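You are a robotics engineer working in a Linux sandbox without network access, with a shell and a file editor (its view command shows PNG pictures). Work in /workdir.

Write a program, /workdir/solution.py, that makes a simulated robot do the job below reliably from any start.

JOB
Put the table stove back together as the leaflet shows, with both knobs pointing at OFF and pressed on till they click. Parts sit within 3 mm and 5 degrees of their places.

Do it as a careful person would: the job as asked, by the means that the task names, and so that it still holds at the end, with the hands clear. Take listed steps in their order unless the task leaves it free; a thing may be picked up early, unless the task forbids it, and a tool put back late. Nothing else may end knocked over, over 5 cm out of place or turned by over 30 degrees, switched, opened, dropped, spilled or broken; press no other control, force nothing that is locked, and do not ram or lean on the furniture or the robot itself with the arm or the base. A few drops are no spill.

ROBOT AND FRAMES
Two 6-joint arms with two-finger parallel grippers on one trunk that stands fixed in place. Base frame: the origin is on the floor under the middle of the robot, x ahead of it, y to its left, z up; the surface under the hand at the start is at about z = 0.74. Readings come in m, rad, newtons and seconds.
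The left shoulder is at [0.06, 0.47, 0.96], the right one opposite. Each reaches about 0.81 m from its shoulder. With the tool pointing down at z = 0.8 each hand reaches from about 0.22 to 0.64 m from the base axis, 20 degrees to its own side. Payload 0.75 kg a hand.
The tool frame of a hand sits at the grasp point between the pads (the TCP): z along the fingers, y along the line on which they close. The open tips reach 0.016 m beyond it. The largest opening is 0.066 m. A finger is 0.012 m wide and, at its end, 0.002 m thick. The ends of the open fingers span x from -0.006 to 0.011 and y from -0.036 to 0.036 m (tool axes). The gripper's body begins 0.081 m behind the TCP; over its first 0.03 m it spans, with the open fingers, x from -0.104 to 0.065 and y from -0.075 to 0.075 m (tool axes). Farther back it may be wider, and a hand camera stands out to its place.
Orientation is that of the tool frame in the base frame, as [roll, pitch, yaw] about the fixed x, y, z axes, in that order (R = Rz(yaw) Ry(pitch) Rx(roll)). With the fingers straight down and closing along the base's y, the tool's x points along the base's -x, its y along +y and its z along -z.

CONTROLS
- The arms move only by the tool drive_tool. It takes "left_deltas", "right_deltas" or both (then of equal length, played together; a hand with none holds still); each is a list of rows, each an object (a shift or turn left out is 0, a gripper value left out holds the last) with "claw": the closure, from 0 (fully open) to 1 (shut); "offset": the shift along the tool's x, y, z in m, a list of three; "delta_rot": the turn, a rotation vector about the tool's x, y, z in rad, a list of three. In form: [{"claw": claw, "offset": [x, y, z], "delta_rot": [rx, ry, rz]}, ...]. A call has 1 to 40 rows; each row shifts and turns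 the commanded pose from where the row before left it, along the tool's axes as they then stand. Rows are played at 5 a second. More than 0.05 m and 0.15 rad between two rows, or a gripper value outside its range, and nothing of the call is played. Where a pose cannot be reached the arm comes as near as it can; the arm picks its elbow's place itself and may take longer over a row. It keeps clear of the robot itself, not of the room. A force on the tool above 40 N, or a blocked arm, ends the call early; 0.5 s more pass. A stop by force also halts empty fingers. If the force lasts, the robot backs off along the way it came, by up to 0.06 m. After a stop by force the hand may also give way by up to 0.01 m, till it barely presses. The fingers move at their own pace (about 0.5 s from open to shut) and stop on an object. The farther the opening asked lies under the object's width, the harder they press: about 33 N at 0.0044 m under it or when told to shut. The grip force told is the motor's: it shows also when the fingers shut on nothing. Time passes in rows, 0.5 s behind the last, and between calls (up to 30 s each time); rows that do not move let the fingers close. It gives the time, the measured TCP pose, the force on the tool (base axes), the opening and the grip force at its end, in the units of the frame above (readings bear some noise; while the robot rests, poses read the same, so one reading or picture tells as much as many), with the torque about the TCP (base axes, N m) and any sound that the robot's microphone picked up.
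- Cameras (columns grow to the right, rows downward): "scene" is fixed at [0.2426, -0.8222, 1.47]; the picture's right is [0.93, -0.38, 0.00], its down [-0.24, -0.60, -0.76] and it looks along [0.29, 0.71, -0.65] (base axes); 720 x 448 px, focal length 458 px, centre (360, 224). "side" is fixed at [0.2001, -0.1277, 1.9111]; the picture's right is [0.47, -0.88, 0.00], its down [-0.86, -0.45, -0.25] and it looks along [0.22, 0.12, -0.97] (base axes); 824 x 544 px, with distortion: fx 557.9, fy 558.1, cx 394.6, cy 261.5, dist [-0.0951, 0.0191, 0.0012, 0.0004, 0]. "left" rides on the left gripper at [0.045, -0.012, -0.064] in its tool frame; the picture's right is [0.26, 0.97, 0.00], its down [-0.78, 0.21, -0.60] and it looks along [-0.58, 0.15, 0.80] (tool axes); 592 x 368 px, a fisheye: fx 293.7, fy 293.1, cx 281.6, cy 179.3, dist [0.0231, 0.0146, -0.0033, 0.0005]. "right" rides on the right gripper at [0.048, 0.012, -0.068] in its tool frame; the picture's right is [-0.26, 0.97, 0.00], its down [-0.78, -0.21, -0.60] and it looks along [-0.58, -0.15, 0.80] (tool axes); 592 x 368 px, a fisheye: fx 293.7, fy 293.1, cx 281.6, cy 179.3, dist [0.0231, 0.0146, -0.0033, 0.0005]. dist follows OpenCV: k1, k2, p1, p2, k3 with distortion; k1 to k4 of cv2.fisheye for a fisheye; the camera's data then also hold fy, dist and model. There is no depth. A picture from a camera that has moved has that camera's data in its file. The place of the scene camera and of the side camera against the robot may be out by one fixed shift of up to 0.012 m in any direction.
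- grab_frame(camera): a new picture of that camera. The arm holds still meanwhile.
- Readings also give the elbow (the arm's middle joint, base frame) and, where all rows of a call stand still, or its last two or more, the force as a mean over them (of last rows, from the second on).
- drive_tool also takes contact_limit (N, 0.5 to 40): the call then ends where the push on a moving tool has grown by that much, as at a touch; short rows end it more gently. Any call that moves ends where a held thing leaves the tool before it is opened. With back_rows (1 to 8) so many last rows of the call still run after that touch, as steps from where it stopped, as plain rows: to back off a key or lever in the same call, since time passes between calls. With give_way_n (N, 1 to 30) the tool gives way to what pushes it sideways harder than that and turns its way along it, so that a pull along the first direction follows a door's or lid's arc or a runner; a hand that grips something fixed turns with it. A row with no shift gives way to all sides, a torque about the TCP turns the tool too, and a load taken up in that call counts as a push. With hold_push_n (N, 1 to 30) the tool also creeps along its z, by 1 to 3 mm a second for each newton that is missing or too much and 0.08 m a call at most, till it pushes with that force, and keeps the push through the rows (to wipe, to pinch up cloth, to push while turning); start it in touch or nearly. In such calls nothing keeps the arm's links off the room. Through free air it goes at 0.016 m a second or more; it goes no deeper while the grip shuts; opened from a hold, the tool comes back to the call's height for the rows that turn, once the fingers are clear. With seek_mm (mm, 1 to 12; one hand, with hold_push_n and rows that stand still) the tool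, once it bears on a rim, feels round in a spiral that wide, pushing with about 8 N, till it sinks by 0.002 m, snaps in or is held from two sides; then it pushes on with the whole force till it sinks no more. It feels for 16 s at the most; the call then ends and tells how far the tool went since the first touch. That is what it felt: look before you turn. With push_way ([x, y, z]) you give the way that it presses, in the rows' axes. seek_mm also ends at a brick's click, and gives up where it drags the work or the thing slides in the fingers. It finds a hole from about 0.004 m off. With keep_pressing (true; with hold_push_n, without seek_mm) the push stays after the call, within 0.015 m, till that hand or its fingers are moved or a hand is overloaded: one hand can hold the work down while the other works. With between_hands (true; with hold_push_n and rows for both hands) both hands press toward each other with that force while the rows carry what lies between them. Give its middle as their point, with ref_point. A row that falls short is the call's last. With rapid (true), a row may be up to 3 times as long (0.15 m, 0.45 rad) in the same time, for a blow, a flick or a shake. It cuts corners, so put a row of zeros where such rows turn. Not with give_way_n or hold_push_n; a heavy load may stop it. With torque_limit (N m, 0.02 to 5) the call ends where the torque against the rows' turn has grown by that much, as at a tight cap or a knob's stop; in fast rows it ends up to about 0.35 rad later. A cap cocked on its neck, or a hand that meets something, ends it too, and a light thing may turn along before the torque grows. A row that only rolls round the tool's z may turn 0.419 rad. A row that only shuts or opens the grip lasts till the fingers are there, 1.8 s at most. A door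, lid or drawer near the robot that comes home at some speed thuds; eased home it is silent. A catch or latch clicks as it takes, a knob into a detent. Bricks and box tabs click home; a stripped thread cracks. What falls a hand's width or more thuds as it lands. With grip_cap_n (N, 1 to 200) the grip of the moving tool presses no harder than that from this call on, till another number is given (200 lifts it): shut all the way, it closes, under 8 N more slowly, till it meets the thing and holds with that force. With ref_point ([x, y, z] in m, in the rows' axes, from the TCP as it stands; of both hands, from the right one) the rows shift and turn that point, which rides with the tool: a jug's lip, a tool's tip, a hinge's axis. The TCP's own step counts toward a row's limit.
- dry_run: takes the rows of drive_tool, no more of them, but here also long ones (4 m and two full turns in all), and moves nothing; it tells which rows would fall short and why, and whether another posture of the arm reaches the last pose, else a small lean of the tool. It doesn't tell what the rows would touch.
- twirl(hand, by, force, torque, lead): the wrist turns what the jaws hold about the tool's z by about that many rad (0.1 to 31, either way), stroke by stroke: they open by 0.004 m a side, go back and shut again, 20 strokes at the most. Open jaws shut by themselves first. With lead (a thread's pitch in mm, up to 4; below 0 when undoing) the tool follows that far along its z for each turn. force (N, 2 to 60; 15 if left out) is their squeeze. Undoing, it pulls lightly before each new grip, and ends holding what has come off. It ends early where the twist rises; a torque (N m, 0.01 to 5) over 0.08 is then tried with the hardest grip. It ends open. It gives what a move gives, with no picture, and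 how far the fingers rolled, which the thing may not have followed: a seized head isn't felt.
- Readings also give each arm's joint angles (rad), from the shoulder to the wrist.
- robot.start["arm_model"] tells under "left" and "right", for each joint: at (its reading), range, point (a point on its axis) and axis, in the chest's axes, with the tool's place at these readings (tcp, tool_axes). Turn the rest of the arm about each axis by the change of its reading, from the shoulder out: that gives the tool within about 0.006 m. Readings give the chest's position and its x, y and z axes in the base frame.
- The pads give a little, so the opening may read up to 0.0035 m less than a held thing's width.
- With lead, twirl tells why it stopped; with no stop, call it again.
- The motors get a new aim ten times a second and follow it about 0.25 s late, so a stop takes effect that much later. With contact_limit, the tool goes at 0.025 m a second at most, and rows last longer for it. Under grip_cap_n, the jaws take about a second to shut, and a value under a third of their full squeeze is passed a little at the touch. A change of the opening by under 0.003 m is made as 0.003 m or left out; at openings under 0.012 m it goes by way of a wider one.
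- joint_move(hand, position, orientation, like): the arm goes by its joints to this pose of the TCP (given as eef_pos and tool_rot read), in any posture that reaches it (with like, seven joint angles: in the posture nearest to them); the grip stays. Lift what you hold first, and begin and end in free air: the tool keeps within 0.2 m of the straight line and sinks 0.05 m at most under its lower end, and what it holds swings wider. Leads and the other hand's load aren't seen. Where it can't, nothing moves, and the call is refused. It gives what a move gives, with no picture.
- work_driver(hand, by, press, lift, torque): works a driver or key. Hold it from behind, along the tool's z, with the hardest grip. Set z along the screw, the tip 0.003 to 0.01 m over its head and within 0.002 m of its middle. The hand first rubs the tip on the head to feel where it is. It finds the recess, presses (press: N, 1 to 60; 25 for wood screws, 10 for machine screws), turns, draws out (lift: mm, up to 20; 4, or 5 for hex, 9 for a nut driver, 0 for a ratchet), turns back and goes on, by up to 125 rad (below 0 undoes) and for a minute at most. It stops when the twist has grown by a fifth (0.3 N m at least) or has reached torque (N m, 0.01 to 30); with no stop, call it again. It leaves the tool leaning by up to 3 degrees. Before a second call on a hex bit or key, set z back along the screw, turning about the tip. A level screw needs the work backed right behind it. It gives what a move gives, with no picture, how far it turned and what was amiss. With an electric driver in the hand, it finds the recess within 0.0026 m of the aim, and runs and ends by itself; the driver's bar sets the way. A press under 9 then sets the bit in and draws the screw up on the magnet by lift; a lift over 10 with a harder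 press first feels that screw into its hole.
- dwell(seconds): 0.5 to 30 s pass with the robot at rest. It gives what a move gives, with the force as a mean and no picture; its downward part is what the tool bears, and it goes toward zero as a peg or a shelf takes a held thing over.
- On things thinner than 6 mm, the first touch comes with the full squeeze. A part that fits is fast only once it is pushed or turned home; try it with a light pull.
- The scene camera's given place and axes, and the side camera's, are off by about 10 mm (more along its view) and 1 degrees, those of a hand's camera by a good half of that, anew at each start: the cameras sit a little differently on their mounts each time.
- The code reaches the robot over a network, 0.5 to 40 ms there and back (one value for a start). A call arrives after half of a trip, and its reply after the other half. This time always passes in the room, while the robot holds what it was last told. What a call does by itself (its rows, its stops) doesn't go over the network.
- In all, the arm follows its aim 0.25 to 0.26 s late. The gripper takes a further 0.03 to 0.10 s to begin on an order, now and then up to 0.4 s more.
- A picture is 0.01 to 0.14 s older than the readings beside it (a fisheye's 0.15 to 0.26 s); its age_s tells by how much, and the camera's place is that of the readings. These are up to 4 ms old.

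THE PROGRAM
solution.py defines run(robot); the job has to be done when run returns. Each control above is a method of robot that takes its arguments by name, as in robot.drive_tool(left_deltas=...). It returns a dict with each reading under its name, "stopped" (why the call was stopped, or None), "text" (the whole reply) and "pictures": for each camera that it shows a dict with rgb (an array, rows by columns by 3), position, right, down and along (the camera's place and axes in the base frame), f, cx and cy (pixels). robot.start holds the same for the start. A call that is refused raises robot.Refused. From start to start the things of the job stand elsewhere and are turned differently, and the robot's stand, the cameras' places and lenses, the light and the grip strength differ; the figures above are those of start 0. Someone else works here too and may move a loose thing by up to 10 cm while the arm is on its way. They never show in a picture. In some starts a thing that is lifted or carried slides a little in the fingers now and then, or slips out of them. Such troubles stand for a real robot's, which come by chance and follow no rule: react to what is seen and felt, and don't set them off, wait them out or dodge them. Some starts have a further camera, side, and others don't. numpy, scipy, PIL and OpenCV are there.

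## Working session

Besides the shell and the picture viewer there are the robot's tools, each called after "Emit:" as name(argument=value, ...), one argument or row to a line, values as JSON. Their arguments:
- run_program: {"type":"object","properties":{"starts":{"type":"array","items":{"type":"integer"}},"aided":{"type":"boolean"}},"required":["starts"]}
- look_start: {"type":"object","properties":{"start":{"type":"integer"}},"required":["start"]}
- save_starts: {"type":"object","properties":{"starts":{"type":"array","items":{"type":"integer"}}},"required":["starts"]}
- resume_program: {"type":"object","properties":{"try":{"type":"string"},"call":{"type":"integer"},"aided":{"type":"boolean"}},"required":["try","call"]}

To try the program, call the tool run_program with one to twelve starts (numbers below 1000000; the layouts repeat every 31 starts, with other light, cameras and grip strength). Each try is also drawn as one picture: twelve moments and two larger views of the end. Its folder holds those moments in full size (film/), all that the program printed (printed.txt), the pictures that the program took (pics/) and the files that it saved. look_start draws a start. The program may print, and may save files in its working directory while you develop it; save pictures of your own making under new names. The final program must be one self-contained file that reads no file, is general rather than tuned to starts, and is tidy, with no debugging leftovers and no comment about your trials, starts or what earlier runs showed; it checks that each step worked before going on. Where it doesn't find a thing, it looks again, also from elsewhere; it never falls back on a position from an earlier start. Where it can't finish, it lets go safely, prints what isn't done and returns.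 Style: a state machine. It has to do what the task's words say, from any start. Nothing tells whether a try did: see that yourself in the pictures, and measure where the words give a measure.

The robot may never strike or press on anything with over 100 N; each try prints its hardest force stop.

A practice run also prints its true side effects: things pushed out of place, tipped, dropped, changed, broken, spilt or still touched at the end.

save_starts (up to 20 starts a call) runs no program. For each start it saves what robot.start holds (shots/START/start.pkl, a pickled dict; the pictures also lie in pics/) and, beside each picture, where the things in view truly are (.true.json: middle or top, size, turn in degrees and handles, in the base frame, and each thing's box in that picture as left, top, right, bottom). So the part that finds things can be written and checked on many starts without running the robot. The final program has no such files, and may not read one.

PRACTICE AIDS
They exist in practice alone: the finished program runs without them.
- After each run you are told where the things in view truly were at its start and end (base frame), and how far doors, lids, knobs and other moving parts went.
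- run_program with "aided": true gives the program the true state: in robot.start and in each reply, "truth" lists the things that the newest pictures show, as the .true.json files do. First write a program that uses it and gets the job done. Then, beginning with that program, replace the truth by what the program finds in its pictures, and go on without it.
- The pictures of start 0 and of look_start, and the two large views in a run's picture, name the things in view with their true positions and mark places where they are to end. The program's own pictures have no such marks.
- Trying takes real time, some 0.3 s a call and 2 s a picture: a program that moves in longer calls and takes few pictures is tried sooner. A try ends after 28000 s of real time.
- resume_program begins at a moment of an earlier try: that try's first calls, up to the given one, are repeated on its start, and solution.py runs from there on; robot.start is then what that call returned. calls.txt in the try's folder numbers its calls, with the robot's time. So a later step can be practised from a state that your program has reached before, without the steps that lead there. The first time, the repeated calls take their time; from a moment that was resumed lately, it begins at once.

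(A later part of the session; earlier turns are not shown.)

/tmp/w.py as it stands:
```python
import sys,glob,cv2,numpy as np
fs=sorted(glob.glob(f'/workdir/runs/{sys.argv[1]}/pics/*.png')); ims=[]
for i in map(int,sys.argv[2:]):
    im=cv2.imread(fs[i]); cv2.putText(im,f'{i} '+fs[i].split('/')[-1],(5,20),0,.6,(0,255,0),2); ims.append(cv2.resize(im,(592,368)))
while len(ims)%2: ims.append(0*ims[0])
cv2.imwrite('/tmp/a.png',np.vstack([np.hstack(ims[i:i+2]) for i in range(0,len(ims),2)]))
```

Emit:
run_program(
  starts=[148,149,150,151,152,153,154,155,156,157,158,159],
)

```text
start 148: the program ran to its end; ended at 827 s after 547 calls; force stops 0; side effects: none; picture: runs/051_start148/film.png
truly, at the start (base frame, m): table stove middle [0.51, -0.05, 0.782], turned -90.0 degrees; drip bowl middle [0.39, 0.338, 0.757], turned -85.0 degrees; pan support middle [0.618, 0.371, 0.767], turned -7.0 degrees; small burner middle [0.289, 0.146, 0.768], turned 53.0 degrees; small burner cap middle [0.315, 0.04, 0.755], turned -90.0 degrees; drip bowl middle [0.36, -0.415, 0.757], turned -90.0 degrees; pan support middle [0.548, -0.415, 0.767], turned -45.0 degrees; large burner middle [0.288, -0.247, 0.768], turned -14.0 degrees; large burner cap middle [0.315, -0.14, 0.755], turned -90.0 degrees; stove knob middle [0.315, -0.019, 0.762], turned -125.0 degrees; stove knob middle [0.315, -0.081, 0.762], turned -55.0 degrees; narrow white board middle [0.315, -0.05, 0.744], turned -90.0 degrees; long grey board middle [0.46, -0.415, 0.744], turned -90.0 degrees; long white board middle [0.49, 0.346, 0.744], turned -85.0 degrees
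truly, at the end (base frame, m): table stove middle [0.51, -0.05, 0.782], turned -90.0 degrees; drip bowl middle [0.535, 0.072, 0.8], turned 115.0 degrees; pan support middle [0.535, 0.071, 0.827], turned -45.0 degrees; small burner middle [0.536, 0.072, 0.805], turned 113.0 degrees; small burner cap middle [0.537, 0.071, 0.826], turned -60.0 degrees; drip bowl middle [0.536, -0.172, 0.8], turned -145.0 degrees; pan support middle [0.536, -0.172, 0.827], turned -44.0 degrees; large burner middle [0.536, -0.172, 0.805], turned 15.0 degrees; large burner cap middle [0.536, -0.173, 0.826], turned -61.0 degrees; stove knob middle [0.414, -0.017, 0.824], turned -91.0 degrees; stove knob middle [0.414, -0.083, 0.824], turned -91.0 degrees; white cake box right front ear middle [0.361, 0.599, 0.741], turned to -0.0 degrees (shut 90.0, open 0.0); long grey board middle [0.46, -0.415, 0.744], turned -90.0 degrees; white cake box right side middle [0.468, 0.599, 0.741], turned to -0.0 degrees (shut 90.0, open 0.0); long white board middle [0.49, 0.346, 0.744], turned -85.0 degrees; white cake box inner wall middle [0.308, 0.71, 0.741], turned to -0.0 degrees (shut 90.0, open 0.0)
truly, parts that move: white cake box right side turns from 90 (shut) to 0 (open) degrees: -0 at the start, -0 to -0 on the way, -0 at the end; white cake box right back ear turns from 90 (shut) to 0 (open) degrees: 0 at the start, 0 to 0 on the way, 0 at the end; white cake box right front ear turns from 90 (shut) to 0 (open) degrees: -0 at the start, -0 to -0 on the way, -0 at the end; white cake box inner wall turns from 90 (shut) to 0 (open) degrees: -0 at the start, -0 to -0 on the way, -0 at the end; white cake box right lid wing turns from 90 (shut) to 0 (open) degrees: 0 at the start, 0 to 0 on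 the way, 0 at the end

start 149: the program ran to its end; ended at 1087 s after 594 calls; force stops 0; side effects: stove burner large on the floor; picture: runs/051_start149/film.png
truly, at the start (base frame, m): table stove middle [0.56, 0.0, 0.782], turned -90.0 degrees; drip bowl middle [0.416, 0.39, 0.757], turned -93.0 degrees; pan support middle [0.668, 0.444, 0.765], turned 17.0 degrees; small burner middle [0.346, 0.153, 0.768], turned 5.0 degrees; small burner cap middle [0.365, 0.09, 0.755], turned -90.0 degrees; drip bowl middle [0.359, -0.434, 0.757], turned 168.0 degrees; pan support middle [0.598, -0.365, 0.767], turned -45.0 degrees; large burner middle [0.338, -0.238, 0.764], turned -180.0 degrees; large burner cap middle [0.356, -0.11, 0.755], turned 1.0 degrees; stove knob middle [0.365, 0.031, 0.762], turned -125.0 degrees; stove knob middle [0.365, -0.031, 0.762], turned -55.0 degrees; narrow white board middle [0.365, 0.0, 0.744], turned -90.0 degrees; long grey board middle [0.51, -0.365, 0.744], turned -90.0 degrees; long white board middle [0.516, 0.384, 0.744], turned -93.0 degrees
truly, at the end (base frame, m): table stove middle [0.56, 0.0, 0.782], turned -90.0 degrees; drip bowl middle [0.585, 0.122, 0.8], turned -35.0 degrees; pan support middle [0.668, 0.444, 0.765], turned 17.0 degrees; small burner middle [0.586, 0.122, 0.805], turned -15.0 degrees; small burner cap middle [0.365, 0.09, 0.755], turned -90.0 degrees; drip bowl middle [0.585, -0.122, 0.8], turned -24.0 degrees; pan support middle [0.598, -0.365, 0.767], turned -45.0 degrees; large burner middle [0.49, 0.09, 0.023], turned -88.0 degrees; large burner cap middle [0.356, -0.11, 0.755], turned 1.0 degrees; stove knob middle [0.365, 0.031, 0.762], turned -125.0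 degrees; stove knob middle [0.365, -0.031, 0.762], turned -55.0 degrees; white cake box right front ear middle [0.411, 0.649, 0.741], turned to -0.0 degrees (shut 90.0, open 0.0); long white board middle [0.516, 0.384, 0.744], turned -93.0 degrees; long grey board middle [0.51, -0.365, 0.744], turned -90.0 degrees; white cake box right side middle [0.518, 0.649, 0.741], turned to -0.0 degrees (shut 90.0, open 0.0); white cake box inner wall middle [0.358, 0.76, 0.741], turned to -0.0 degrees (shut 90.0, open 0.0)
truly, parts that move: white cake box right side turns from 90 (shut) to 0 (open) degrees: -0 at the start, -0 to -0 on the way, -0 at the end; white cake box right back ear turns from 90 (shut) to 0 (open) degrees: 0 at the start, 0 to 0 on the way, 0 at the end; white cake box right front ear turns from 90 (shut) to 0 (open) degrees: -0 at the start, -0 to -0 on the way, -0 at the end; white cake box inner wall turns from 90 (shut) to 0 (open) degrees: -0 at the start, -0 to -0 on the way, -0 at the end; white cake box front wall turns from 90 (shut) to 0 (open) degrees: -0 at the start, -0 to -0 on the way, -0 at the end
right large burner: stopped in row 6 (right hand): the held thing left the tool; the commanded pose is now the measured one
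not done: the right large burner is not in its place
not done: the left small cap is not in its place
not done: the right large cap is not in its place
not done: the left pan support is not in its place
not done: the right pan support is not in its place
not done: the left knob is not in its place
not done: the right knob is not in its place

start 150: the program ran to its end; ended at 877 s after 595 calls; force stops 0; side effects: none; picture: runs/051_start150/film.png
truly, at the start (base frame, m): table stove middle [0.51, 0.0, 0.782], turned -90.0 degrees; drip bowl middle [0.347, 0.43, 0.757], turned -171.0 degrees; pan support middle [0.64, 0.411, 0.767], turned 50.0 degrees; small burner middle [0.308, 0.247, 0.762], turned -168.0 degrees; small burner cap middle [0.316, 0.093, 0.755], turned -93.0 degrees; drip bowl middle [0.36, -0.365, 0.757], turned -90.0 degrees; pan support middle [0.548, -0.365, 0.767], turned -45.0 degrees; large burner middle [0.323, -0.24, 0.76], turned -161.0 degrees; large burner cap middle [0.295, -0.138, 0.755], turned -172.0 degrees; stove knob middle [0.313, 0.034, 0.762], turned -128.0 degrees; stove knob middle [0.31, -0.028, 0.762], turned -58.0 degrees; narrow white board middle [0.311, 0.003, 0.744], turned -93.0 degrees; long grey board middle [0.46, -0.365, 0.744], turned -90.0 degrees; long white board middle [0.481, 0.388, 0.744], turned -84.0 degrees
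truly, at the end (base frame, m): table stove middle [0.51, 0.0, 0.782], turned -90.0 degrees; drip bowl middle [0.536, 0.121, 0.8], turned -65.0 degrees; pan support middle [0.536, 0.122, 0.827], turned -45.0 degrees; small burner middle [0.536, 0.122, 0.805], turned 87.0 degrees; small burner cap middle [0.536, 0.122, 0.826], turned -53.0 degrees; drip bowl middle [0.536, -0.122, 0.8], turned -144.0 degrees; pan support middle [0.536, -0.121, 0.827], turned -46.0 degrees; large burner middle [0.536, -0.122, 0.805], turned 169.0 degrees; large burner cap middle [0.535, -0.122, 0.826], turned 108.0 degrees; stove knob middle [0.414, 0.033, 0.824], turned -90.0 degrees; stove knob middle [0.414, -0.033, 0.824], turned -90.0 degrees; long grey board middle [0.46, -0.365, 0.744], turned -90.0 degrees; white cake box right front ear middle [0.361, 0.649, 0.741], turned to -0.0 degrees (shut 90.0, open 0.0); long white board middle [0.481, 0.388, 0.744], turned -84.0 degrees; white cake box right side middle [0.468, 0.649, 0.741], turned to -0.0 degrees (shut 90.0, open 0.0); folded orange t-shirt middle [0.605, -0.575, 0.771], turned -89.0 degrees
truly, parts that move: white cake box right front ear turns from 90 (shut) to 0 (open) degrees: -0 at the start, -0 to -0 on the way, -0 at the end; white cake box right side turns from 90 (shut) to 0 (open) degrees: -0 at the start, -0 to -0 on the way, -0 at the end; white cake box inner wall turns from 90 (shut) to 0 (open) degrees: -0 at the start, -0 to -0 on the way, -0 at the end; white cake box right back ear turns from 90 (shut) to 0 (open) degrees: 0 at the start, 0 to 0 on the way, 0 at the end; white cake box right lid wing turns from 90 (shut) to 0 (open) degrees: 0 at the start, 0 to 0 on the way, 0 at the end; white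 cake box back wall turns from 90 (shut) to 0 (open) degrees: 0 at the start, 0 to 0 on the way, 0 at the end
left pan support: the fingers met something

start 151: the program ran to its end; ended at 859 s after 565 calls; force stops 0; side effects: none; picture: runs/051_start151/film.png
truly, at the start (base frame, m): table stove middle [0.56, 0.0, 0.782], turned -90.0 degrees; drip bowl middle [0.387, 0.397, 0.757], turned -91.0 degrees; pan support middle [0.65, 0.383, 0.767], turned -179.0 degrees; small burner middle [0.379, 0.247, 0.76], turned -8.0 degrees; small burner cap middle [0.363, 0.087, 0.755], turned -92.0 degrees; drip bowl middle [0.378, -0.435, 0.757], turned 176.0 degrees; pan support middle [0.598, -0.365, 0.767], turned -45.0 degrees; large burner middle [0.368, -0.19, 0.768], turned 155.0 degrees; large burner cap middle [0.357, -0.093, 0.755], turned -92.0 degrees; stove knob middle [0.361, 0.028, 0.762], turned -127.0 degrees; stove knob middle [0.359, -0.034, 0.762], turned -57.0 degrees; narrow white board middle [0.36, -0.003, 0.744], turned -92.0 degrees; long grey board middle [0.51, -0.365, 0.744], turned -90.0 degrees
truly, at the end (base frame, m): table stove middle [0.56, 0.0, 0.782], turned -90.0 degrees; drip bowl middle [0.585, 0.122, 0.8], turned 6.0 degrees; pan support middle [0.585, 0.123, 0.827], turned 135.0 degrees; small burner middle [0.586, 0.123, 0.805], turned -56.0 degrees; small burner cap middle [0.586, 0.123, 0.826], turned -72.0 degrees; drip bowl middle [0.586, -0.122, 0.8], turned 95.0 degrees; pan support middle [0.586, -0.121, 0.827], turned -45.0 degrees; large burner middle [0.585, -0.122, 0.805], turned 113.0 degrees; large burner cap middle [0.585, -0.122, 0.826], turned -122.0 degrees; stove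 knob middle [0.464, 0.033, 0.824], turned -90.0 degrees; stove knob middle [0.464, -0.033, 0.824], turned -89.0 degrees; long white board middle [0.487, 0.395, 0.744], turned -91.0 degrees; white cake box right front ear middle [0.411, 0.65, 0.741], turned to -0.0 degrees (shut 90.0, open 0.0); long grey board middle [0.51, -0.365, 0.744], turned -90.0 degrees; white cake box right side middle [0.518, 0.65, 0.741], turned to -0.0 degrees (shut 90.0, open 0.0); white cake box inner wall middle [0.358, 0.76, 0.741], turned to -0.0 degrees (shut 90.0, open 0.0)
truly, parts that move: white cake box right side turns from 90 (shut) to 0 (open) degrees: -0 at the start, -0 to -0 on the way, -0 at the end; white cake box right back ear turns from 90 (shut) to 0 (open) degrees: 0 at the start, 0 to 0 on the way, 0 at the end; white cake box right front ear turns from 90 (shut) to 0 (open) degrees: -0 at the start, -0 to -0 on the way, -0 at the end; white cake box inner wall turns from 90 (shut) to 0 (open) degrees: -0 at the start, -0 to -0 on the way, -0 at the end; white cake box right lid wing turns from 90 (shut) to 0 (open) degrees: 0 at the start, 0 to 0 on the way, 0 at the end

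start 152: the program ran to its end; ended at 839 s after 558 calls; force stops 0; side effects: none; picture: runs/051_start152/film.png
truly, at the start (base frame, m): table stove middle [0.51, 0.05, 0.782], turned -90.0 degrees; drip bowl middle [0.351, 0.448, 0.757], turned 88.0 degrees; pan support middle [0.61, 0.497, 0.767], turned 97.0 degrees; small burner middle [0.296, 0.205, 0.768], turned -118.0 degrees; small burner cap middle [0.315, 0.134, 0.755], turned -88.0 degrees; drip bowl middle [0.36, -0.315, 0.757], turned -90.0 degrees; pan support middle [0.548, -0.315, 0.767], turned -45.0 degrees; large burner middle [0.297, -0.142, 0.768], turned 138.0 degrees; large burner cap middle [0.321, -0.046, 0.755], turned -88.0 degrees; stove knob middle [0.317, 0.075, 0.762], turned -123.0 degrees; stove knob middle [0.319, 0.013, 0.762], turned -53.0 degrees; narrow white board middle [0.318, 0.044, 0.744], turned -88.0 degrees; long grey board middle [0.46, -0.315, 0.744], turned -90.0 degrees; long white board middle [0.48, 0.448, 0.744], turned -77.0 degrees
truly, at the end (base frame, m): table stove middle [0.51, 0.05, 0.782], turned -90.0 degrees; drip bowl middle [0.537, 0.172, 0.8], turned -65.0 degrees; pan support middle [0.537, 0.173, 0.827], turned 45.0 degrees; small burner middle [0.536, 0.171, 0.805], turned -68.0 degrees; small burner cap middle [0.536, 0.171, 0.826], turned -48.0 degrees; drip bowl middle [0.535, -0.07, 0.8], turned -114.0 degrees; pan support middle [0.535, -0.072, 0.827], turned -45.0 degrees; large burner middle [0.536, -0.072, 0.805], turned 88.0 degrees; large burner cap middle [0.535, -0.072, 0.826], turned -92.0 degrees; stove knob middle [0.414, 0.083, 0.824], turned -90.0 degrees; stove knob middle [0.414, 0.017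, 0.824], turned -90.0 degrees; long white board middle [0.48, 0.448, 0.744], turned -77.0 degrees; long grey board middle [0.46, -0.315, 0.744], turned -90.0 degrees; white cake box right front ear middle [0.361, 0.699, 0.741], turned to -0.0 degrees (shut 90.0, open 0.0); white cake box right side middle [0.468, 0.699, 0.741], turned to -0.0 degrees (shut 90.0, open 0.0); folded orange t-shirt middle [0.605, -0.525, 0.771], turned -89.0 degrees
truly, parts that move: white cake box right side turns from 90 (shut) to 0 (open) degrees: -0 at the start, -0 to -0 on the way, -0 at the end; white cake box right front ear turns from 90 (shut) to 0 (open) degrees: -0 at the start, -0 to -0 on the way, -0 at the end; white cake box inner wall turns from 90 (shut) to 0 (open) degrees: -0 at the start, -0 to -0 on the way, -0 at the end; white cake box right back ear turns from 90 (shut) to 0 (open) degrees: 0 at the start, 0 to 0 on the way, 0 at the end; white cake box right lid wing turns from 90 (shut) to 0 (open) degrees: 0 at the start, 0 to 0 on the way, 0 at the end
left pan support: stopped in row 5 (left hand): the held thing left the tool; the commanded pose is now the measured one

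start 153: the program ran to its end; ended at 1042 s after 687 calls; force stops 0; side effects: none; picture: runs/051_start153/film.png
truly, at the start (base frame, m): table stove middle [0.56, 0.0, 0.782], turned -90.0 degrees; drip bowl middle [0.393, 0.376, 0.757], turned -94.0 degrees; pan support middle [0.7, 0.396, 0.765], turned 99.0 degrees; small burner middle [0.322, 0.253, 0.76], turned 58.0 degrees; small burner cap middle [0.362, 0.116, 0.755], turned -117.0 degrees; drip bowl middle [0.362, -0.371, 0.757], turned 11.0 degrees; pan support middle [0.598, -0.365, 0.767], turned -45.0 degrees; large burner middle [0.366, -0.226, 0.76], turned 165.0 degrees; large burner cap middle [0.367, -0.142, 0.755], turned 0.0 degrees; stove knob middle [0.364, 0.033, 0.762], turned -128.0 degrees; stove knob middle [0.361, -0.029, 0.762], turned -58.0 degrees; narrow white board middle [0.362, 0.002, 0.744], turned -93.0 degrees; long white board middle [0.528, 0.369, 0.744], turned -91.0 degrees; long grey board middle [0.51, -0.365, 0.744], turned -90.0 degrees
truly, at the end (base frame, m): table stove middle [0.56, 0.0, 0.782], turned -90.0 degrees; drip bowl middle [0.586, 0.122, 0.8], turned -2.0 degrees; pan support middle [0.586, 0.123, 0.827], turned 45.0 degrees; small burner middle [0.586, 0.122, 0.805], turned -135.0 degrees; small burner cap middle [0.585, 0.122, 0.826], turned -137.0 degrees; drip bowl middle [0.586, -0.122, 0.8], turned -95.0 degrees; pan support middle [0.586, -0.122, 0.827], turned -45.0 degrees; large burner middle [0.586, -0.122, 0.805], turned 117.0 degrees; large burner cap middle [0.586, -0.122, 0.826], turned 21.0 degrees; stove knob middle [0.464, 0.033, 0.824], turned -90.0 degrees; stove knob middle [0.464, -0.033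, 0.824], turned -90.0 degrees; white cake box right front ear middle [0.411, 0.649, 0.741], turned to -0.0 degrees (shut 90.0, open 0.0); long grey board middle [0.51, -0.365, 0.744], turned -90.0 degrees; long white board middle [0.53, 0.369, 0.744], turned -91.0 degrees; white cake box right side middle [0.518, 0.649, 0.741], turned to -0.0 degrees (shut 90.0, open 0.0); white cake box inner wall middle [0.358, 0.76, 0.741], turned to -0.0 degrees (shut 90.0, open 0.0)
truly, parts that move: white cake box right side turns from 90 (shut) to 0 (open) degrees: -0 at the start, -0 to -0 on the way, -0 at the end; white cake box right back ear turns from 90 (shut) to 0 (open) degrees: 0 at the start, 0 to 0 on the way, 0 at the end; white cake box right front ear turns from 90 (shut) to 0 (open) degrees: -0 at the start, -0 to -0 on the way, -0 at the end; white cake box inner wall turns from 90 (shut) to 0 (open) degrees: -0 at the start, -0 to -0 on the way, -0 at the end; white cake box right lid wing turns from 90 (shut) to 0 (open) degrees: 0 at the start, 0 to 0 on the way, 0 at the end

start 154: the program ran to its end; ended at 888 s after 581 calls; force stops 0; side effects: none; picture: runs/051_start154/film.png
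truly, at the start (base frame, m): table stove middle [0.56, 0.0, 0.782], turned -90.0 degrees; drip bowl middle [0.426, 0.478, 0.757], turned -78.0 degrees; pan support middle [0.664, 0.397, 0.767], turned 85.0 degrees; small burner middle [0.372, 0.205, 0.768], turned -167.0 degrees; small burner cap middle [0.368, 0.086, 0.755], turned -91.0 degrees; drip bowl middle [0.41, -0.365, 0.757], turned -90.0 degrees; pan support middle [0.598, -0.365, 0.767], turned -45.0 degrees; large burner middle [0.331, -0.201, 0.768], turned -52.0 degrees; large burner cap middle [0.365, -0.094, 0.755], turned -91.0 degrees; stove knob middle [0.367, 0.027, 0.762], turned -126.0 degrees; stove knob middle [0.366, -0.035, 0.762], turned -56.0 degrees; narrow white board middle [0.366, -0.004, 0.744], turned -91.0 degrees; long white board middle [0.5, 0.394, 0.744], turned -84.0 degrees; long grey board middle [0.51, -0.365, 0.744], turned -90.0 degrees
truly, at the end (base frame, m): table stove middle [0.56, 0.0, 0.782], turned -90.0 degrees; drip bowl middle [0.586, 0.122, 0.8], turned 25.0 degrees; pan support middle [0.586, 0.122, 0.827], turned 45.0 degrees; small burner middle [0.586, 0.122, 0.805], turned 154.0 degrees; small burner cap middle [0.585, 0.122, 0.826], turned -91.0 degrees; drip bowl middle [0.586, -0.122, 0.8], turned 161.0 degrees; pan support middle [0.585, -0.122, 0.827], turned -46.0 degrees; large burner middle [0.586, -0.122, 0.805], turned -14.0 degrees; large burner cap middle [0.585, -0.122, 0.826], turned -111.0 degrees; stove knob middle [0.464, 0.033, 0.824], turned -90.0 degrees; stove knob middle [0.464, -0.033, 0.824], turned -90.0 degrees; long white board middle [0.5, 0.394, 0.744], turned -84.0 degrees; white cake box right front ear middle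 [0.411, 0.649, 0.741], turned to -0.0 degrees (shut 90.0, open 0.0); long grey board middle [0.51, -0.365, 0.744], turned -90.0 degrees; white cake box right side middle [0.518, 0.649, 0.741], turned to -0.0 degrees (shut 90.0, open 0.0); white cake box inner wall middle [0.358, 0.76, 0.741], turned to -0.0 degrees (shut 90.0, open 0.0)
truly, parts that move: white cake box right side turns from 90 (shut) to 0 (open) degrees: -0 at the start, -0 to -0 on the way, -0 at the end; white cake box right back ear turns from 90 (shut) to 0 (open) degrees: 0 at the start, 0 to 0 on the way, 0 at the end; white cake box right front ear turns from 90 (shut) to 0 (open) degrees: -0 at the start, -0 to -0 on the way, -0 at the end; white cake box inner wall turns from 90 (shut) to 0 (open) degrees: -0 at the start, -0 to -0 on the way, -0 at the end; white cake box right lid wing turns from 90 (shut) to 0 (open) degrees: 0 at the start, 0 to 0 on the way, 0 at the end

start 155: the program ran to its end; ended at 793 s after 511 calls; force stops 0; side effects: none; picture: runs/051_start155/film.png
truly, at the start (base frame, m): table stove middle [0.51, 0.0, 0.782], turned -90.0 degrees; drip bowl middle [0.347, 0.428, 0.757], turned 95.0 degrees; pan support middle [0.583, 0.419, 0.767], turned 115.0 degrees; small burner middle [0.328, 0.196, 0.768], turned -175.0 degrees; small burner cap middle [0.281, 0.108, 0.755], turned -98.0 degrees; drip bowl middle [0.37, -0.421, 0.757], turned 103.0 degrees; pan support middle [0.645, -0.341, 0.767], turned -179.0 degrees; large burner middle [0.308, -0.199, 0.768], turned -23.0 degrees; large burner cap middle [0.315, -0.09, 0.755], turned -90.0 degrees; stove knob middle [0.315, 0.031, 0.762], turned -125.0 degrees;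 stove knob middle [0.315, -0.031, 0.762], turned -55.0 degrees; narrow white board middle [0.315, 0.0, 0.744], turned -90.0 degrees; long grey board middle [0.488, -0.358, 0.744], turned -90.0 degrees; long white board middle [0.462, 0.403, 0.744], turned -97.0 degrees
truly, at the end (base frame, m): table stove middle [0.51, 0.0, 0.782], turned -90.0 degrees; drip bowl middle [0.536, 0.123, 0.8], turned -1.0 degrees; pan support middle [0.536, 0.122, 0.827], turned 45.0 degrees; small burner middle [0.536, 0.121, 0.805], turned -145.0 degrees; small burner cap middle [0.536, 0.122, 0.826], turned -7.0 degrees; drip bowl middle [0.536, -0.123, 0.8], turned 5.0 degrees; pan support middle [0.536, -0.122, 0.827], turned -135.0 degrees; large burner middle [0.536, -0.123, 0.805], turned -63.0 degrees; large burner cap middle [0.536, -0.123, 0.826], turned -120.0 degrees; stove knob middle [0.414, 0.033, 0.824], turned -90.0 degrees; stove knob middle [0.414, -0.033, 0.824], turned -90.0 degrees; long white board middle [0.462, 0.403, 0.744], turned -97.0 degrees; white cake box right front ear middle [0.361, 0.649, 0.741], turned to -0.0 degrees (shut 90.0, open 0.0); long grey board middle [0.488, -0.358, 0.744], turned -90.0 degrees; white cake box right side middle [0.468, 0.649, 0.741], turned to -0.0 degrees (shut 90.0, open 0.0); folded orange t-shirt middle [0.605, -0.575, 0.771], turned -89.0 degrees
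truly, parts that move: white cake box right side turns from 90 (shut) to 0 (open) degrees: -0 at the start, -0 to -0 on the way, -0 at the end; white cake box right front ear turns from 90 (shut) to 0 (open) degrees: -0 at the start, -0 to -0 on the way, -0 at the end; white cake box inner wall turns from 90 (shut) to 0 (open) degrees: -0 at the start, -0 to -0 on the way, -0 at the end; white cake box right back ear turns from 90 (shut) to 0 (open) degrees: 0 at the start, 0 to 0 on the way, 0 at the end; white cake box right lid wing turns from 90 (shut) to 0 (open) degrees: 0 at the start, 0 to 0 on the way, 0 at the end

start 156: the program ran to its end; ended at 1053 s after 686 calls; force stops 0; side effects: none; picture: runs/051_start156/film.png
truly, at the start (base frame, m): table stove middle [0.56, 0.0, 0.782], turned -90.0 degrees; drip bowl middle [0.364, 0.4, 0.757], turned -98.0 degrees; pan support middle [0.641, 0.361, 0.767], turned 2.0 degrees; small burner middle [0.325, 0.242, 0.76], turned 127.0 degrees; small burner cap middle [0.348, 0.137, 0.755], turned -19.0 degrees; drip bowl middle [0.41, -0.365, 0.757], turned -90.0 degrees; pan support middle [0.642, -0.352, 0.767], turned -91.0 degrees; large burner middle [0.391, -0.234, 0.763], turned -135.0 degrees; large burner cap middle [0.371, -0.086, 0.755], turned -89.0 degrees; stove knob middle [0.368, 0.035, 0.762], turned -124.0 degrees; stove knob middle [0.37, -0.027, 0.762], turned -54.0 degrees; long white board middle [0.509, 0.381, 0.744], turned -88.0 degrees; narrow white board middle [0.369, 0.004, 0.744], turned -89.0 degrees
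truly, at the end (base frame, m): table stove middle [0.561, 0.001, 0.782], turned -90.0 degrees; drip bowl middle [0.586, 0.124, 0.8], turned -5.0 degrees; pan support middle [0.588, 0.123, 0.827], turned -45.0 degrees; small burner middle [0.586, 0.123, 0.805], turned -104.0 degrees; small burner cap middle [0.586, 0.123, 0.826], turned -63.0 degrees; drip bowl middle [0.586, -0.121, 0.8], turned -129.0 degrees; pan support middle [0.585, -0.121, 0.827], turned -45.0 degrees; large burner middle [0.586, -0.121, 0.805], turned 25.0 degrees; large burner cap middle [0.586, -0.122, 0.826], turned 122.0 degrees; stove knob middle [0.465, 0.034, 0.824], turned -91.0 degrees; stove knob middle [0.465, -0.032, 0.824], turned -90.0 degrees; white cake box right front ear middle [0.411, 0.649, 0.741], turned to -0.0 degrees (shut 90.0, open 0.0); long white board middle [0.509, 0.381, 0.744], turned -88.0 degrees; long grey board middle [0.51, -0.365, 0.744], turned -90.0 degrees; white cake box right side middle [0.518, 0.649, 0.741], turned to -0.0 degrees (shut 90.0, open 0.0); white cake box inner wall middle [0.358, 0.76, 0.741], turned to -0.0 degrees (shut 90.0, open 0.0)
truly, parts that move: white cake box right side turns from 90 (shut) to 0 (open) degrees: -0 at the start, -0 to -0 on the way, -0 at the end; white cake box right front ear turns from 90 (shut) to 0 (open) degrees: -0 at the start, -0 to -0 on the way, -0 at the end; white cake box inner wall turns from 90 (shut) to 0 (open) degrees: -0 at the start, -0 to -0 on the way, -0 at the end; white cake box right back ear turns from 90 (shut) to 0 (open) degrees: 0 at the start, 0 to 0 on the way, 0 at the end; white cake box front wall turns from 90 (shut) to 0 (open) degrees: -0 at the start, -0 to -0 on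 the way, -0 at the end; white cake box right lid wing turns from 90 (shut) to 0 (open) degrees: 0 at the start, 0 to 0 on the way, 0 at the end
right large burner: stopped in row 6 (right hand): the held thing left the tool; the commanded pose is now the measured one
right large cap: stopped in row 5 (right hand): the held thing left the tool; the commanded pose is now the measured one

start 157: the program ran to its end; ended at 995 s after 662 calls; force stops 0; side effects: none; picture: runs/051_start157/film.png
truly, at the start (base frame, m): table stove middle [0.61, -0.05, 0.782], turned -90.0 degrees; drip bowl middle [0.479, 0.446, 0.757], turned -162.0 degrees; pan support middle [0.753, 0.387, 0.765], turned 125.0 degrees; small burner middle [0.407, 0.186, 0.76], turned 140.0 degrees; small burner cap middle [0.366, 0.051, 0.751], turned -133.0 degrees; drip bowl middle [0.46, -0.415, 0.757], turned -90.0 degrees; pan support middle [0.648, -0.415, 0.767], turned -45.0 degrees; large burner middle [0.403, -0.298, 0.766], turned -151.0 degrees; large burner cap middle [0.415, -0.14, 0.755], turned -90.0 degrees; stove knob middle [0.415, -0.019, 0.762], turned -125.0 degrees; stove knob middle [0.415, -0.081, 0.762], turned -55.0 degrees; narrow white board middle [0.415, -0.05, 0.744], turned -90.0 degrees
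truly, at the end (base frame, m): table stove middle [0.61, -0.05, 0.782], turned -90.0 degrees; drip bowl middle [0.636, 0.072, 0.8], turned 54.0 degrees; pan support middle [0.635, 0.073, 0.827], turned 45.0 degrees; small burner middle [0.637, 0.072, 0.805], turned -105.0 degrees; small burner cap middle [0.637, 0.072, 0.826], turned 2.0 degrees; drip bowl middle [0.636, -0.172, 0.8], turned -135.0 degrees; pan support middle [0.636, -0.171, 0.827], turned -45.0 degrees; large burner middle [0.636, -0.171, 0.805], turned -14.0 degrees; large burner cap middle [0.635, -0.172, 0.826], turned 1.0 degrees; stove knob middle [0.514, -0.017, 0.824], turned -90.0 degrees; stove knob middle [0.514, -0.083, 0.824], turned -90.0 degrees; white cake box right front ear middle [0.461, 0.6, 0.741], turned to -0.0 degrees (shut 90.0, open 0.0); long grey board middle [0.56, -0.415, 0.744], turned -90.0 degrees; white cake box inner wall middle [0.408, 0.71, 0.741], turned to -0.0 degrees (shut 90.0, open 0.0); white cake box wall top middle [0.435, 0.71, 0.741], turned to -0.0 degrees (shut 90.0, open 0.0); white cake box front wall middle [0.462, 0.71, 0.741], turned to -0.0 degrees (shut 90.0, open 0.0)
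truly, parts that move: white cake box right side turns from 90 (shut) to 0 (open) degrees: -0 at the start, -0 to -0 on the way, -0 at the end; white cake box right back ear turns from 90 (shut) to 0 (open) degrees: 0 at the start, 0 to 0 on the way, 0 at the end; white cake box right front ear turns from 90 (shut) to 0 (open) degrees: -0 at the start, -0 to -0 on the way, -0 at the end; white cake box inner wall turns from 90 (shut) to 0 (open) degrees: -0 at the start, -0 to -0 on the way, -0 at the end; white cake box wall top turns from 90 (shut) to 0 (open) degrees: -0 at the start, -0 to -0 on the way, -0 at the end; white cake box front wall turns from 90 (shut) to 0 (open) degrees: -0 at the start, -0 to -0 on the way, -0 at the end; white cake box right lid wing turns from 90 (shut) to 0 (open) degrees: 0 at the start, 0 to 0 on the way, 0 at the end

start 158: the program ran to its end; ended at 837 s after 552 calls; force stops 0; side effects: none; picture: runs/051_start158/film.png
truly, at the start (base frame, m): table stove middle [0.56, 0.0, 0.782], turned -90.0 degrees; drip bowl middle [0.398, 0.449, 0.757], turned 95.0 degrees; pan support middle [0.594, 0.458, 0.767], turned -95.0 degrees; small burner middle [0.338, 0.235, 0.76], turned -15.0 degrees; small burner cap middle [0.314, 0.14, 0.751], turned -68.0 degrees; drip bowl middle [0.41, -0.365, 0.757], turned -90.0 degrees; pan support middle [0.598, -0.365, 0.767], turned -45.0 degrees; large burner middle [0.368, -0.198, 0.768], turned 88.0 degrees; large burner cap middle [0.365, -0.09, 0.755], turned -90.0 degrees; stove knob middle [0.365, 0.031, 0.762], turned -125.0 degrees; stove knob middle [0.365, -0.031, 0.762], turned -55.0 degrees; narrow white board middle [0.365, 0.0, 0.744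], turned -90.0 degrees; long white board middle [0.509, 0.384, 0.744], turned -85.0 degrees; long grey board middle [0.51, -0.365, 0.744], turned -90.0 degrees
truly, at the end (base frame, m): table stove middle [0.56, 0.0, 0.782], turned -90.0 degrees; drip bowl middle [0.585, 0.122, 0.8], turned -8.0 degrees; pan support middle [0.585, 0.121, 0.827], turned -135.0 degrees; small burner middle [0.586, 0.122, 0.805], turned 36.0 degrees; small burner cap middle [0.585, 0.122, 0.826], turned 75.0 degrees; drip bowl middle [0.586, -0.122, 0.8], turned -115.0 degrees; pan support middle [0.586, -0.122, 0.827], turned -46.0 degrees; large burner middle [0.586, -0.122, 0.805], turned 39.0 degrees; large burner cap middle [0.586, -0.122, 0.826], turned -109.0 degrees; stove knob middle [0.464, 0.033, 0.824], turned -91.0 degrees; stove knob middle [0.464, -0.033, 0.824], turned -90.0 degrees; white cake box right front ear middle [0.411, 0.649, 0.741], turned to -0.0 degrees (shut 90.0, open 0.0); long grey board middle [0.51, -0.365, 0.744], turned -90.0 degrees; long white board middle [0.509, 0.384, 0.744], turned -85.0 degrees; white cake box right side middle [0.518, 0.649, 0.741], turned to -0.0 degrees (shut 90.0, open 0.0); white cake box inner wall middle [0.358, 0.76, 0.741], turned to -0.0 degrees (shut 90.0, open 0.0)
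truly, parts that move: white cake box right side turns from 90 (shut) to 0 (open) degrees: -0 at the start, -0 to -0 on the way, -0 at the end; white cake box right back ear turns from 90 (shut) to 0 (open) degrees: 0 at the start, 0 to 0 on the way, 0 at the end; white cake box right front ear turns from 90 (shut) to 0 (open) degrees: -0 at the start, -0 to -0 on the way, -0 at the end; white cake box inner wall turns from 90 (shut) to 0 (open) degrees: -0 at the start, -0 to -0 on the way, -0 at the end; white cake box front wall turns from 90 (shut) to 0 (open) degrees: -0 at the start, -0 to -0 on the way, -0 at the end; white cake box right lid wing turns from 90 (shut) to 0 (open) degrees: 0 at the start, 0 to 0 on the way, 0 at the end

start 159: the program ran to its end; ended at 812 s after 536 calls; force stops 0; side effects: none; picture: runs/051_start159/film.png
truly, at the start (base frame, m): table stove middle [0.551, -0.085, 0.782], turned -90.0 degrees; drip bowl middle [0.341, 0.306, 0.757], turned -174.0 degrees; pan support middle [0.627, 0.313, 0.767], turned 28.0 degrees; small burner middle [0.359, 0.109, 0.768], turned 71.0 degrees; small burner cap middle [0.365, -0.01, 0.755], turned -90.0 degrees; drip bowl middle [0.443, -0.479, 0.757], turned -85.0 degrees; pan support middle [0.63, -0.461, 0.767], turned -40.0 degrees; large burner middle [0.361, -0.284, 0.768], turned 85.0 degrees; large burner cap middle [0.365, -0.19, 0.755], turned -90.0 degrees; stove knob middle [0.365, -0.069, 0.762], turned -125.0 degrees; stove knob middle [0.365, -0.131, 0.762], turned -55.0 degrees; narrow white board middle [0.365, -0.1, 0.744], turned -90.0 degrees; long grey board middle [0.543, -0.469, 0.744], turned -85.0 degrees; long white board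 middle [0.489, 0.28, 0.744], turned -90.0 degrees
truly, at the end (base frame, m): table stove middle [0.551, -0.085, 0.782], turned -90.0 degrees; drip bowl middle [0.578, 0.035, 0.8], turned -47.0 degrees; pan support middle [0.577, 0.038, 0.827], turned -45.0 degrees; small burner middle [0.577, 0.036, 0.805], turned -22.0 degrees; small burner cap middle [0.577, 0.037, 0.826], turned -101.0 degrees; drip bowl middle [0.576, -0.208, 0.8], turned -145.0 degrees; pan support middle [0.575, -0.208, 0.827], turned 45.0 degrees; large burner middle [0.577, -0.208, 0.805], turned 63.0 degrees; large burner cap middle [0.577, -0.208, 0.826], turned -127.0 degrees; stove knob middle [0.455, -0.052, 0.824], turned -90.0 degrees; stove knob middle [0.455, -0.118, 0.824], turned -90.0 degrees; white cake box right front ear middle [0.411, 0.549, 0.741], turned to -0.0 degrees (shut 90.0, open 0.0); white cake box inner wall middle [0.358, 0.66, 0.741], turned to -0.0 degrees (shut 90.0, open 0.0); white cake box wall top middle [0.385, 0.66, 0.741], turned to -0.0 degrees (shut 90.0, open 0.0); white cake box front wall middle [0.413, 0.66, 0.741], turned to -0.0 degrees (shut 90.0, open 0.0); long grey board middle [0.543, -0.469, 0.744], turned -85.0 degrees
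truly, parts that move: white cake box right side turns from 90 (shut) to 0 (open) degrees: -0 at the start, -0 to -0 on the way, -0 at the end; white cake box right back ear turns from 90 (shut) to 0 (open) degrees: 0 at the start, 0 to 0 on the way, 0 at the end; white cake box right front ear turns from 90 (shut) to 0 (open) degrees: -0 at the start, -0 to -0 on the way, -0 at the end; white cake box inner wall turns from 90 (shut) to 0 (open) degrees: -0 at the start, -0 to -0 on the way, -0 at the end; white cake box wall top turns from 90 (shut) to 0 (open) degrees: -0 at the start, -0 to -0 on the way, -0 at the end; white cake box front wall turns from 90 (shut) to 0 (open) degrees: -0 at the start, -0 to -0 on the way, -0 at the end; white cake box right lid wing turns from 90 (shut) to 0 (open) degrees: 0 at the start, 0 to 0 on the way, 0 at the end
```

```bash
cd /workdir/dev; grep grab ../runs/051_start149/calls.txt | awk '{printf "%d:%s ", NR+3, $1}' | cut -c1-400; python /tmp/w.py 051_start149 40 41 42 43 44 45
```

```text
4:7 5:12 6:17 7:22 8:27 9:34 10:39 11:44 12:49 13:54 14:58 15:62 16:66 17:70 18:74 19:80 20:84 21:88 22:92 23:96 24:101 25:108 26:115 27:126 28:131 29:146 30:153 31:160 32:166 33:177 34:182 35:200 36:207 37:215 38:220 39:242 40:249 41:260 42:264 43:269 44:274 45:281 46:285 47:292 48:296 49:301 50:308 51:312 52:319 53:323 54:327 55:331 56:335 57:339 58:343 59:350 60:357 61:364 62:368 63:375 64:379 
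```

View /tmp/a.png

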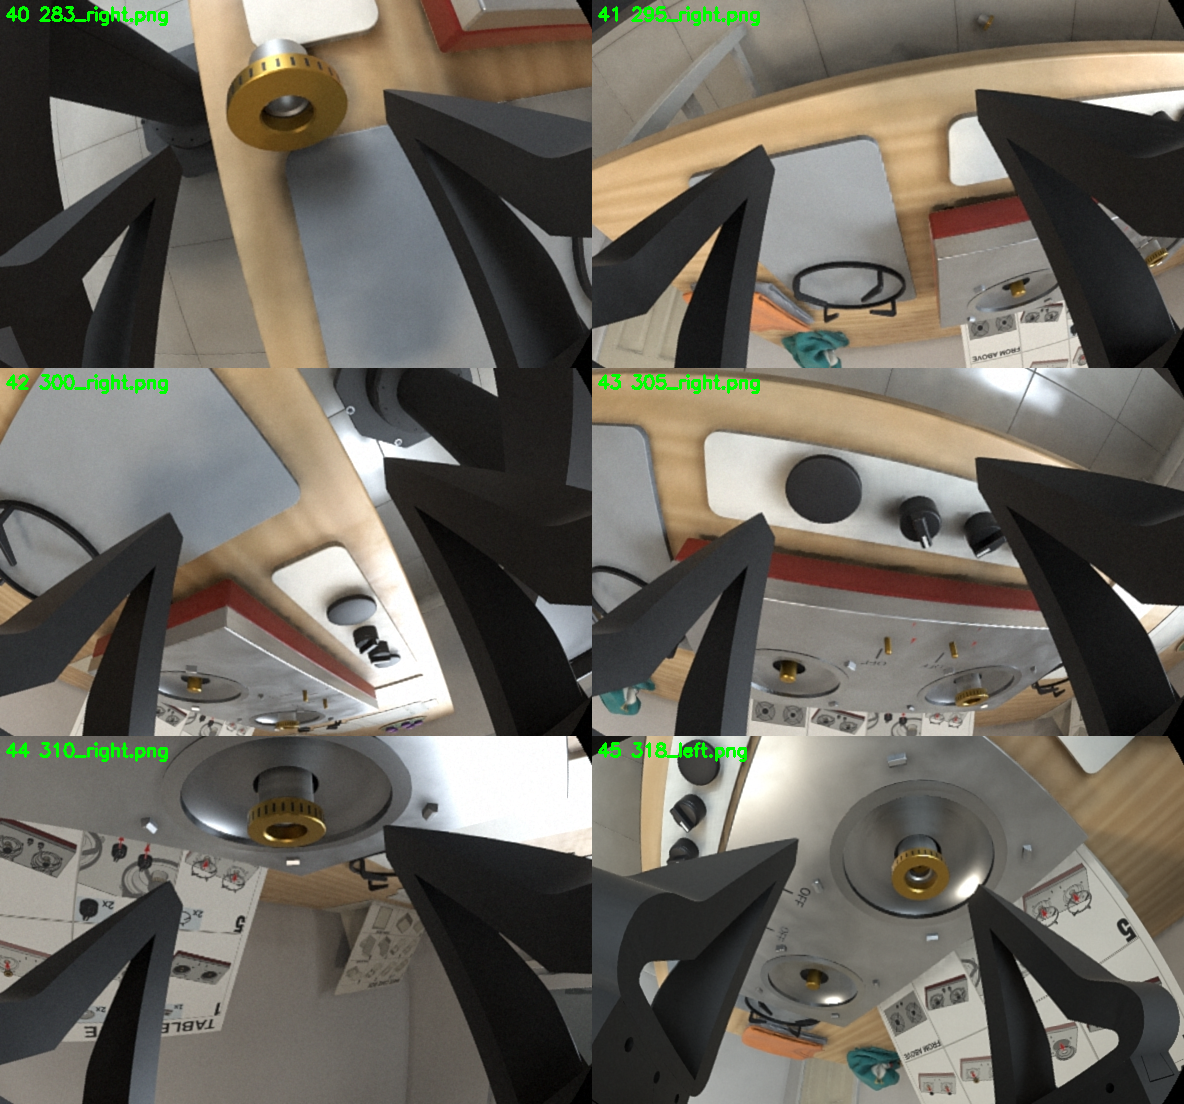

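```bash
cd /workdir; sed -n 247,261p runs/051_start149/calls.txt; cat > solution.py <<'E'
import cv2, numpy as np
def run(robot):
    s = robot.start
    print(s['time'], s['stopped'], s['right_eef_pos'], s['right_tool_rot'], s['right_grip_width'], s.get('heard'))
    for k in range(8):
        r = robot.grab_frame(camera='scene')
        print([(t['centre'], t['tilt']) for t in r.get('truth', []) if t['name'] == 'large burner'])
        for _ in range(3): cv2.GaussianBlur(np.zeros((1500, 1500), np.float32), (0, 0), 9)
    print(robot.dwell(seconds=0.5)['time'])
E
```

```text
247 408.0 s drive_tool
248 409.0 s dwell
249 409.1 s grab_frame
250 412.9 s drive_tool
251 414.6 s drive_tool
252 416.1 s drive_tool
253 417.8 s drive_tool
254 420.4 s drive_tool
255 422.4 s drive_tool
256 423.5 s drive_tool
257 428.6 s drive_tool
258 429.5 s drive_tool
259 430.6 s dwell
260 430.6 s grab_frame
261 436.1 s drive_tool
```

Emit:
resume_program(
  try="051_start149",
  call=254,
  aided=true,
)

```text
start 149: the program ran to its end; ended at 423 s after 9 calls; force stops 0; side effects: stove burner large on the floor; picture: runs/052_start149/film.png
truly, at the start (base frame, m): table stove middle [0.56, 0.0, 0.782], turned -90.0 degrees; drip bowl middle [0.416, 0.39, 0.757], turned -93.0 degrees; pan support middle [0.668, 0.444, 0.765], turned 17.0 degrees; small burner middle [0.346, 0.153, 0.768], turned 5.0 degrees; small burner cap middle [0.365, 0.09, 0.755], turned -90.0 degrees; drip bowl middle [0.359, -0.434, 0.757], turned 168.0 degrees; pan support middle [0.598, -0.365, 0.767], turned -45.0 degrees; large burner middle [0.338, -0.238, 0.764], turned -180.0 degrees; large burner cap middle [0.356, -0.11, 0.755], turned 1.0 degrees; stove knob middle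 [0.365, 0.031, 0.762], turned -125.0 degrees; stove knob middle [0.365, -0.031, 0.762], turned -55.0 degrees; narrow white board middle [0.365, 0.0, 0.744], turned -90.0 degrees; long grey board middle [0.51, -0.365, 0.744], turned -90.0 degrees; long white board middle [0.516, 0.384, 0.744], turned -93.0 degrees
truly, at the end (base frame, m): table stove middle [0.56, 0.0, 0.782], turned -90.0 degrees; drip bowl middle [0.585, 0.122, 0.8], turned -35.0 degrees; pan support middle [0.668, 0.444, 0.765], turned 17.0 degrees; small burner middle [0.586, 0.122, 0.805], turned -15.0 degrees; small burner cap middle [0.365, 0.09, 0.755], turned -90.0 degrees; drip bowl middle [0.585, -0.122, 0.8], turned -24.0 degrees; pan support middle [0.598, -0.365, 0.767], turned -45.0 degrees; large burner middle [0.49, 0.09, 0.023], turned -88.0 degrees; large burner cap middle [0.356, -0.11, 0.755], turned 1.0 degrees; stove knob middle [0.365, 0.031, 0.762], turned -125.0 degrees; stove knob middle [0.365, -0.031, 0.762], turned -55.0 degrees; long grey board middle [0.51, -0.365, 0.744], turned -90.0 degrees; narrow white board middle [0.365, 0.0, 0.744], turned -90.0 degrees; white cake box right front ear middle [0.411, 0.649, 0.741], turned to -0.0 degrees (shut 90.0, open 0.0); long white board middle [0.516, 0.384, 0.744], turned -93.0 degrees; white cake box right side middle [0.518, 0.649, 0.741], turned to -0.0 degrees (shut 90.0, open 0.0)
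truly, parts that move: white cake box right side turns from 90 (shut) to 0 (open) degrees: -0 at the start, -0 to -0 on the way, -0 at the end; white cake box right back ear turns from 90 (shut) to 0 (open) degrees: 0 at the start, 0 to 0 on the way, 0 at the end; white cake box right front ear turns from 90 (shut) to 0 (open) degrees: -0 at the start, -0 to -0 on the way, -0 at the end; white cake box inner wall turns from 90 (shut) to 0 (open) degrees: -0 at the start, -0 to -0 on the way, -0 at the end; white cake box front wall turns from 90 (shut) to 0 (open) degrees: -0 at the start, -0 to -0 on the way, -0 at the end
420.4 stopped in row 6 (right hand): the held thing left the tool; the commanded pose is now the measured one [0.3421, -0.2611, 0.8277] [3.124, -0.612, 1.593] 0.0 thud
[([0.371, 0.068, 0.034], 64)]
[([0.426, 0.104, 0.031], 92)]
[([0.461, 0.098, 0.027], 48)]
[([0.487, 0.102, 0.029], 76)]
[([0.494, 0.089, 0.024], 67)]
[([0.49, 0.091, 0.023], 69)]
[([0.492, 0.089, 0.023], 68)]
[([0.491, 0.09, 0.023], 69)]
422.7
```

```bash
cd /workdir; cat > dev/y1.py <<'E'
import cv2, numpy as np
from scipy.spatial.transform import Rotation
H, NAME, MODE, FIRST = 'right', 'large burner', 'cap', True
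def run(robot):
    s = robot.start
    if H + '_tool_rot' not in s: s = robot.dwell(seconds=0.5)
    def show(tag, r):
        p = robot.grab_frame(camera='scene')
        print(tag, r['time'], r['stopped'], r[H + '_eef_pos'], r[H + '_grip_width'], r[H + '_gripper_force'], [(t['centre'], t['tilt']) for t in p.get('truth', []) if t['name'] == NAME])
    R = Rotation.from_euler('xyz', s[H + '_tool_rot']).as_matrix()
    def go(v, n, **o): return robot.drive_tool(**{H + '_deltas': [{'offset': (R.T @ np.array(v) / n).tolist()}] * n + [{'offset': [0, 0, 0]}]}, **o)
    show('start', s)
    if MODE == 'cap': show('soft', robot.drive_tool(**{H + '_deltas': [{'claw': 1}] * 2}, grip_cap_n=12))
    if MODE == 'gap': show('soft', robot.drive_tool(**{H + '_deltas': [{'claw': 1 - (s[H + '_grip_width'] - 0.0006) / 0.066}] * 2}))
    for v, n in [([0, 0, .012], 5), ([0, 0, .035], 5)][:2 * FIRST] + [([0, 0, .06], 5), ([0.1, 0, 0], 8), ([0.1, 0, 0], 8)]:
        r = go(v, n); show('moved', r)
        if r['stopped']: break
    for k in range(2): show('later', robot.dwell(seconds=0.7))
E
cp dev/y1.py solution.py
```

```text
(no output)
```

Emit:
resume_program(
  try="051_start149",
  call=252,
  aided=true,
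)

```text
start 149: the program ran to its end; ended at 425 s after 13 calls; force stops 0; side effects: none; picture: runs/053_start149/film.png
truly, at the start (base frame, m): table stove middle [0.56, 0.0, 0.782], turned -90.0 degrees; drip bowl middle [0.416, 0.39, 0.757], turned -93.0 degrees; pan support middle [0.668, 0.444, 0.765], turned 17.0 degrees; small burner middle [0.346, 0.153, 0.768], turned 5.0 degrees; small burner cap middle [0.365, 0.09, 0.755], turned -90.0 degrees; drip bowl middle [0.359, -0.434, 0.757], turned 168.0 degrees; pan support middle [0.598, -0.365, 0.767], turned -45.0 degrees; large burner middle [0.338, -0.238, 0.764], turned -180.0 degrees; large burner cap middle [0.356, -0.11, 0.755], turned 1.0 degrees; stove knob middle [0.365, 0.031, 0.762], turned -125.0 degrees; stove knob middle [0.365, -0.031, 0.762], turned -55.0 degrees; narrow white board middle [0.365, 0.0, 0.744], turned -90.0 degrees; long grey board middle [0.51, -0.365, 0.744], turned -90.0 degrees; long white board middle [0.516, 0.384, 0.744], turned -93.0 degrees
truly, at the end (base frame, m): table stove middle [0.56, 0.0, 0.782], turned -90.0 degrees; drip bowl middle [0.585, 0.122, 0.8], turned -35.0 degrees; pan support middle [0.668, 0.444, 0.765], turned 17.0 degrees; small burner middle [0.586, 0.122, 0.805], turned -15.0 degrees; small burner cap middle [0.365, 0.09, 0.755], turned -90.0 degrees; drip bowl middle [0.585, -0.122, 0.8], turned -24.0 degrees; pan support middle [0.598, -0.365, 0.767], turned -45.0 degrees; large burner middle [0.397, -0.266, 0.767], turned -52.0 degrees; large burner cap middle [0.356, -0.11, 0.755], turned 1.0 degrees; stove knob middle [0.365, 0.031, 0.762], turned -125.0 degrees; stove knob middle [0.365,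 -0.031, 0.762], turned -55.0 degrees; long grey board middle [0.51, -0.365, 0.744], turned -90.0 degrees; narrow white board middle [0.365, 0.0, 0.744], turned -90.0 degrees; white cake box right front ear middle [0.411, 0.649, 0.741], turned to -0.0 degrees (shut 90.0, open 0.0); long white board middle [0.516, 0.384, 0.744], turned -93.0 degrees; white cake box right side middle [0.518, 0.649, 0.741], turned to -0.0 degrees (shut 90.0, open 0.0)
truly, parts that move: white cake box right side turns from 90 (shut) to 0 (open) degrees: -0 at the start, -0 to -0 on the way, -0 at the end; white cake box right back ear turns from 90 (shut) to 0 (open) degrees: 0 at the start, 0 to 0 on the way, 0 at the end; white cake box right front ear turns from 90 (shut) to 0 (open) degrees: -0 at the start, -0 to -0 on the way, -0 at the end; white cake box inner wall turns from 90 (shut) to 0 (open) degrees: -0 at the start, -0 to -0 on the way, -0 at the end; white cake box front wall turns from 90 (shut) to 0 (open) degrees: -0 at the start, -0 to -0 on the way, -0 at the end
start 416.1 None [0.341, -0.2607, 0.7796] 0.0572 33.3 [([0.338, -0.238, 0.764], 59)]
soft 417.1 None [0.3419, -0.2599, 0.7796] 0.0574 14.1 [([0.339, -0.237, 0.764], 60)]
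moved 418.9 None [0.3408, -0.2607, 0.7857] 0.0574 14.2 [([0.338, -0.238, 0.771], 60)]
moved 420.7 None [0.3391, -0.2611, 0.8204] 0.0574 14.4 [([0.336, -0.239, 0.805], 59)]
moved 422.5 stopped in row 4 (right hand): the held thing left the tool; the commanded pose is now the measured one [0.3379, -0.261, 0.8629] 0.0394 0.3 [([0.397, -0.266, 0.767], 83)]
later 423.8 None [0.3381, -0.2622, 0.8621] 0.0185 0.0 [([0.397, -0.266, 0.767], 83)]
later 425.1 None [0.338, -0.2612, 0.863] 0.0 25.6 [([0.397, -0.266, 0.767], 83)]
```

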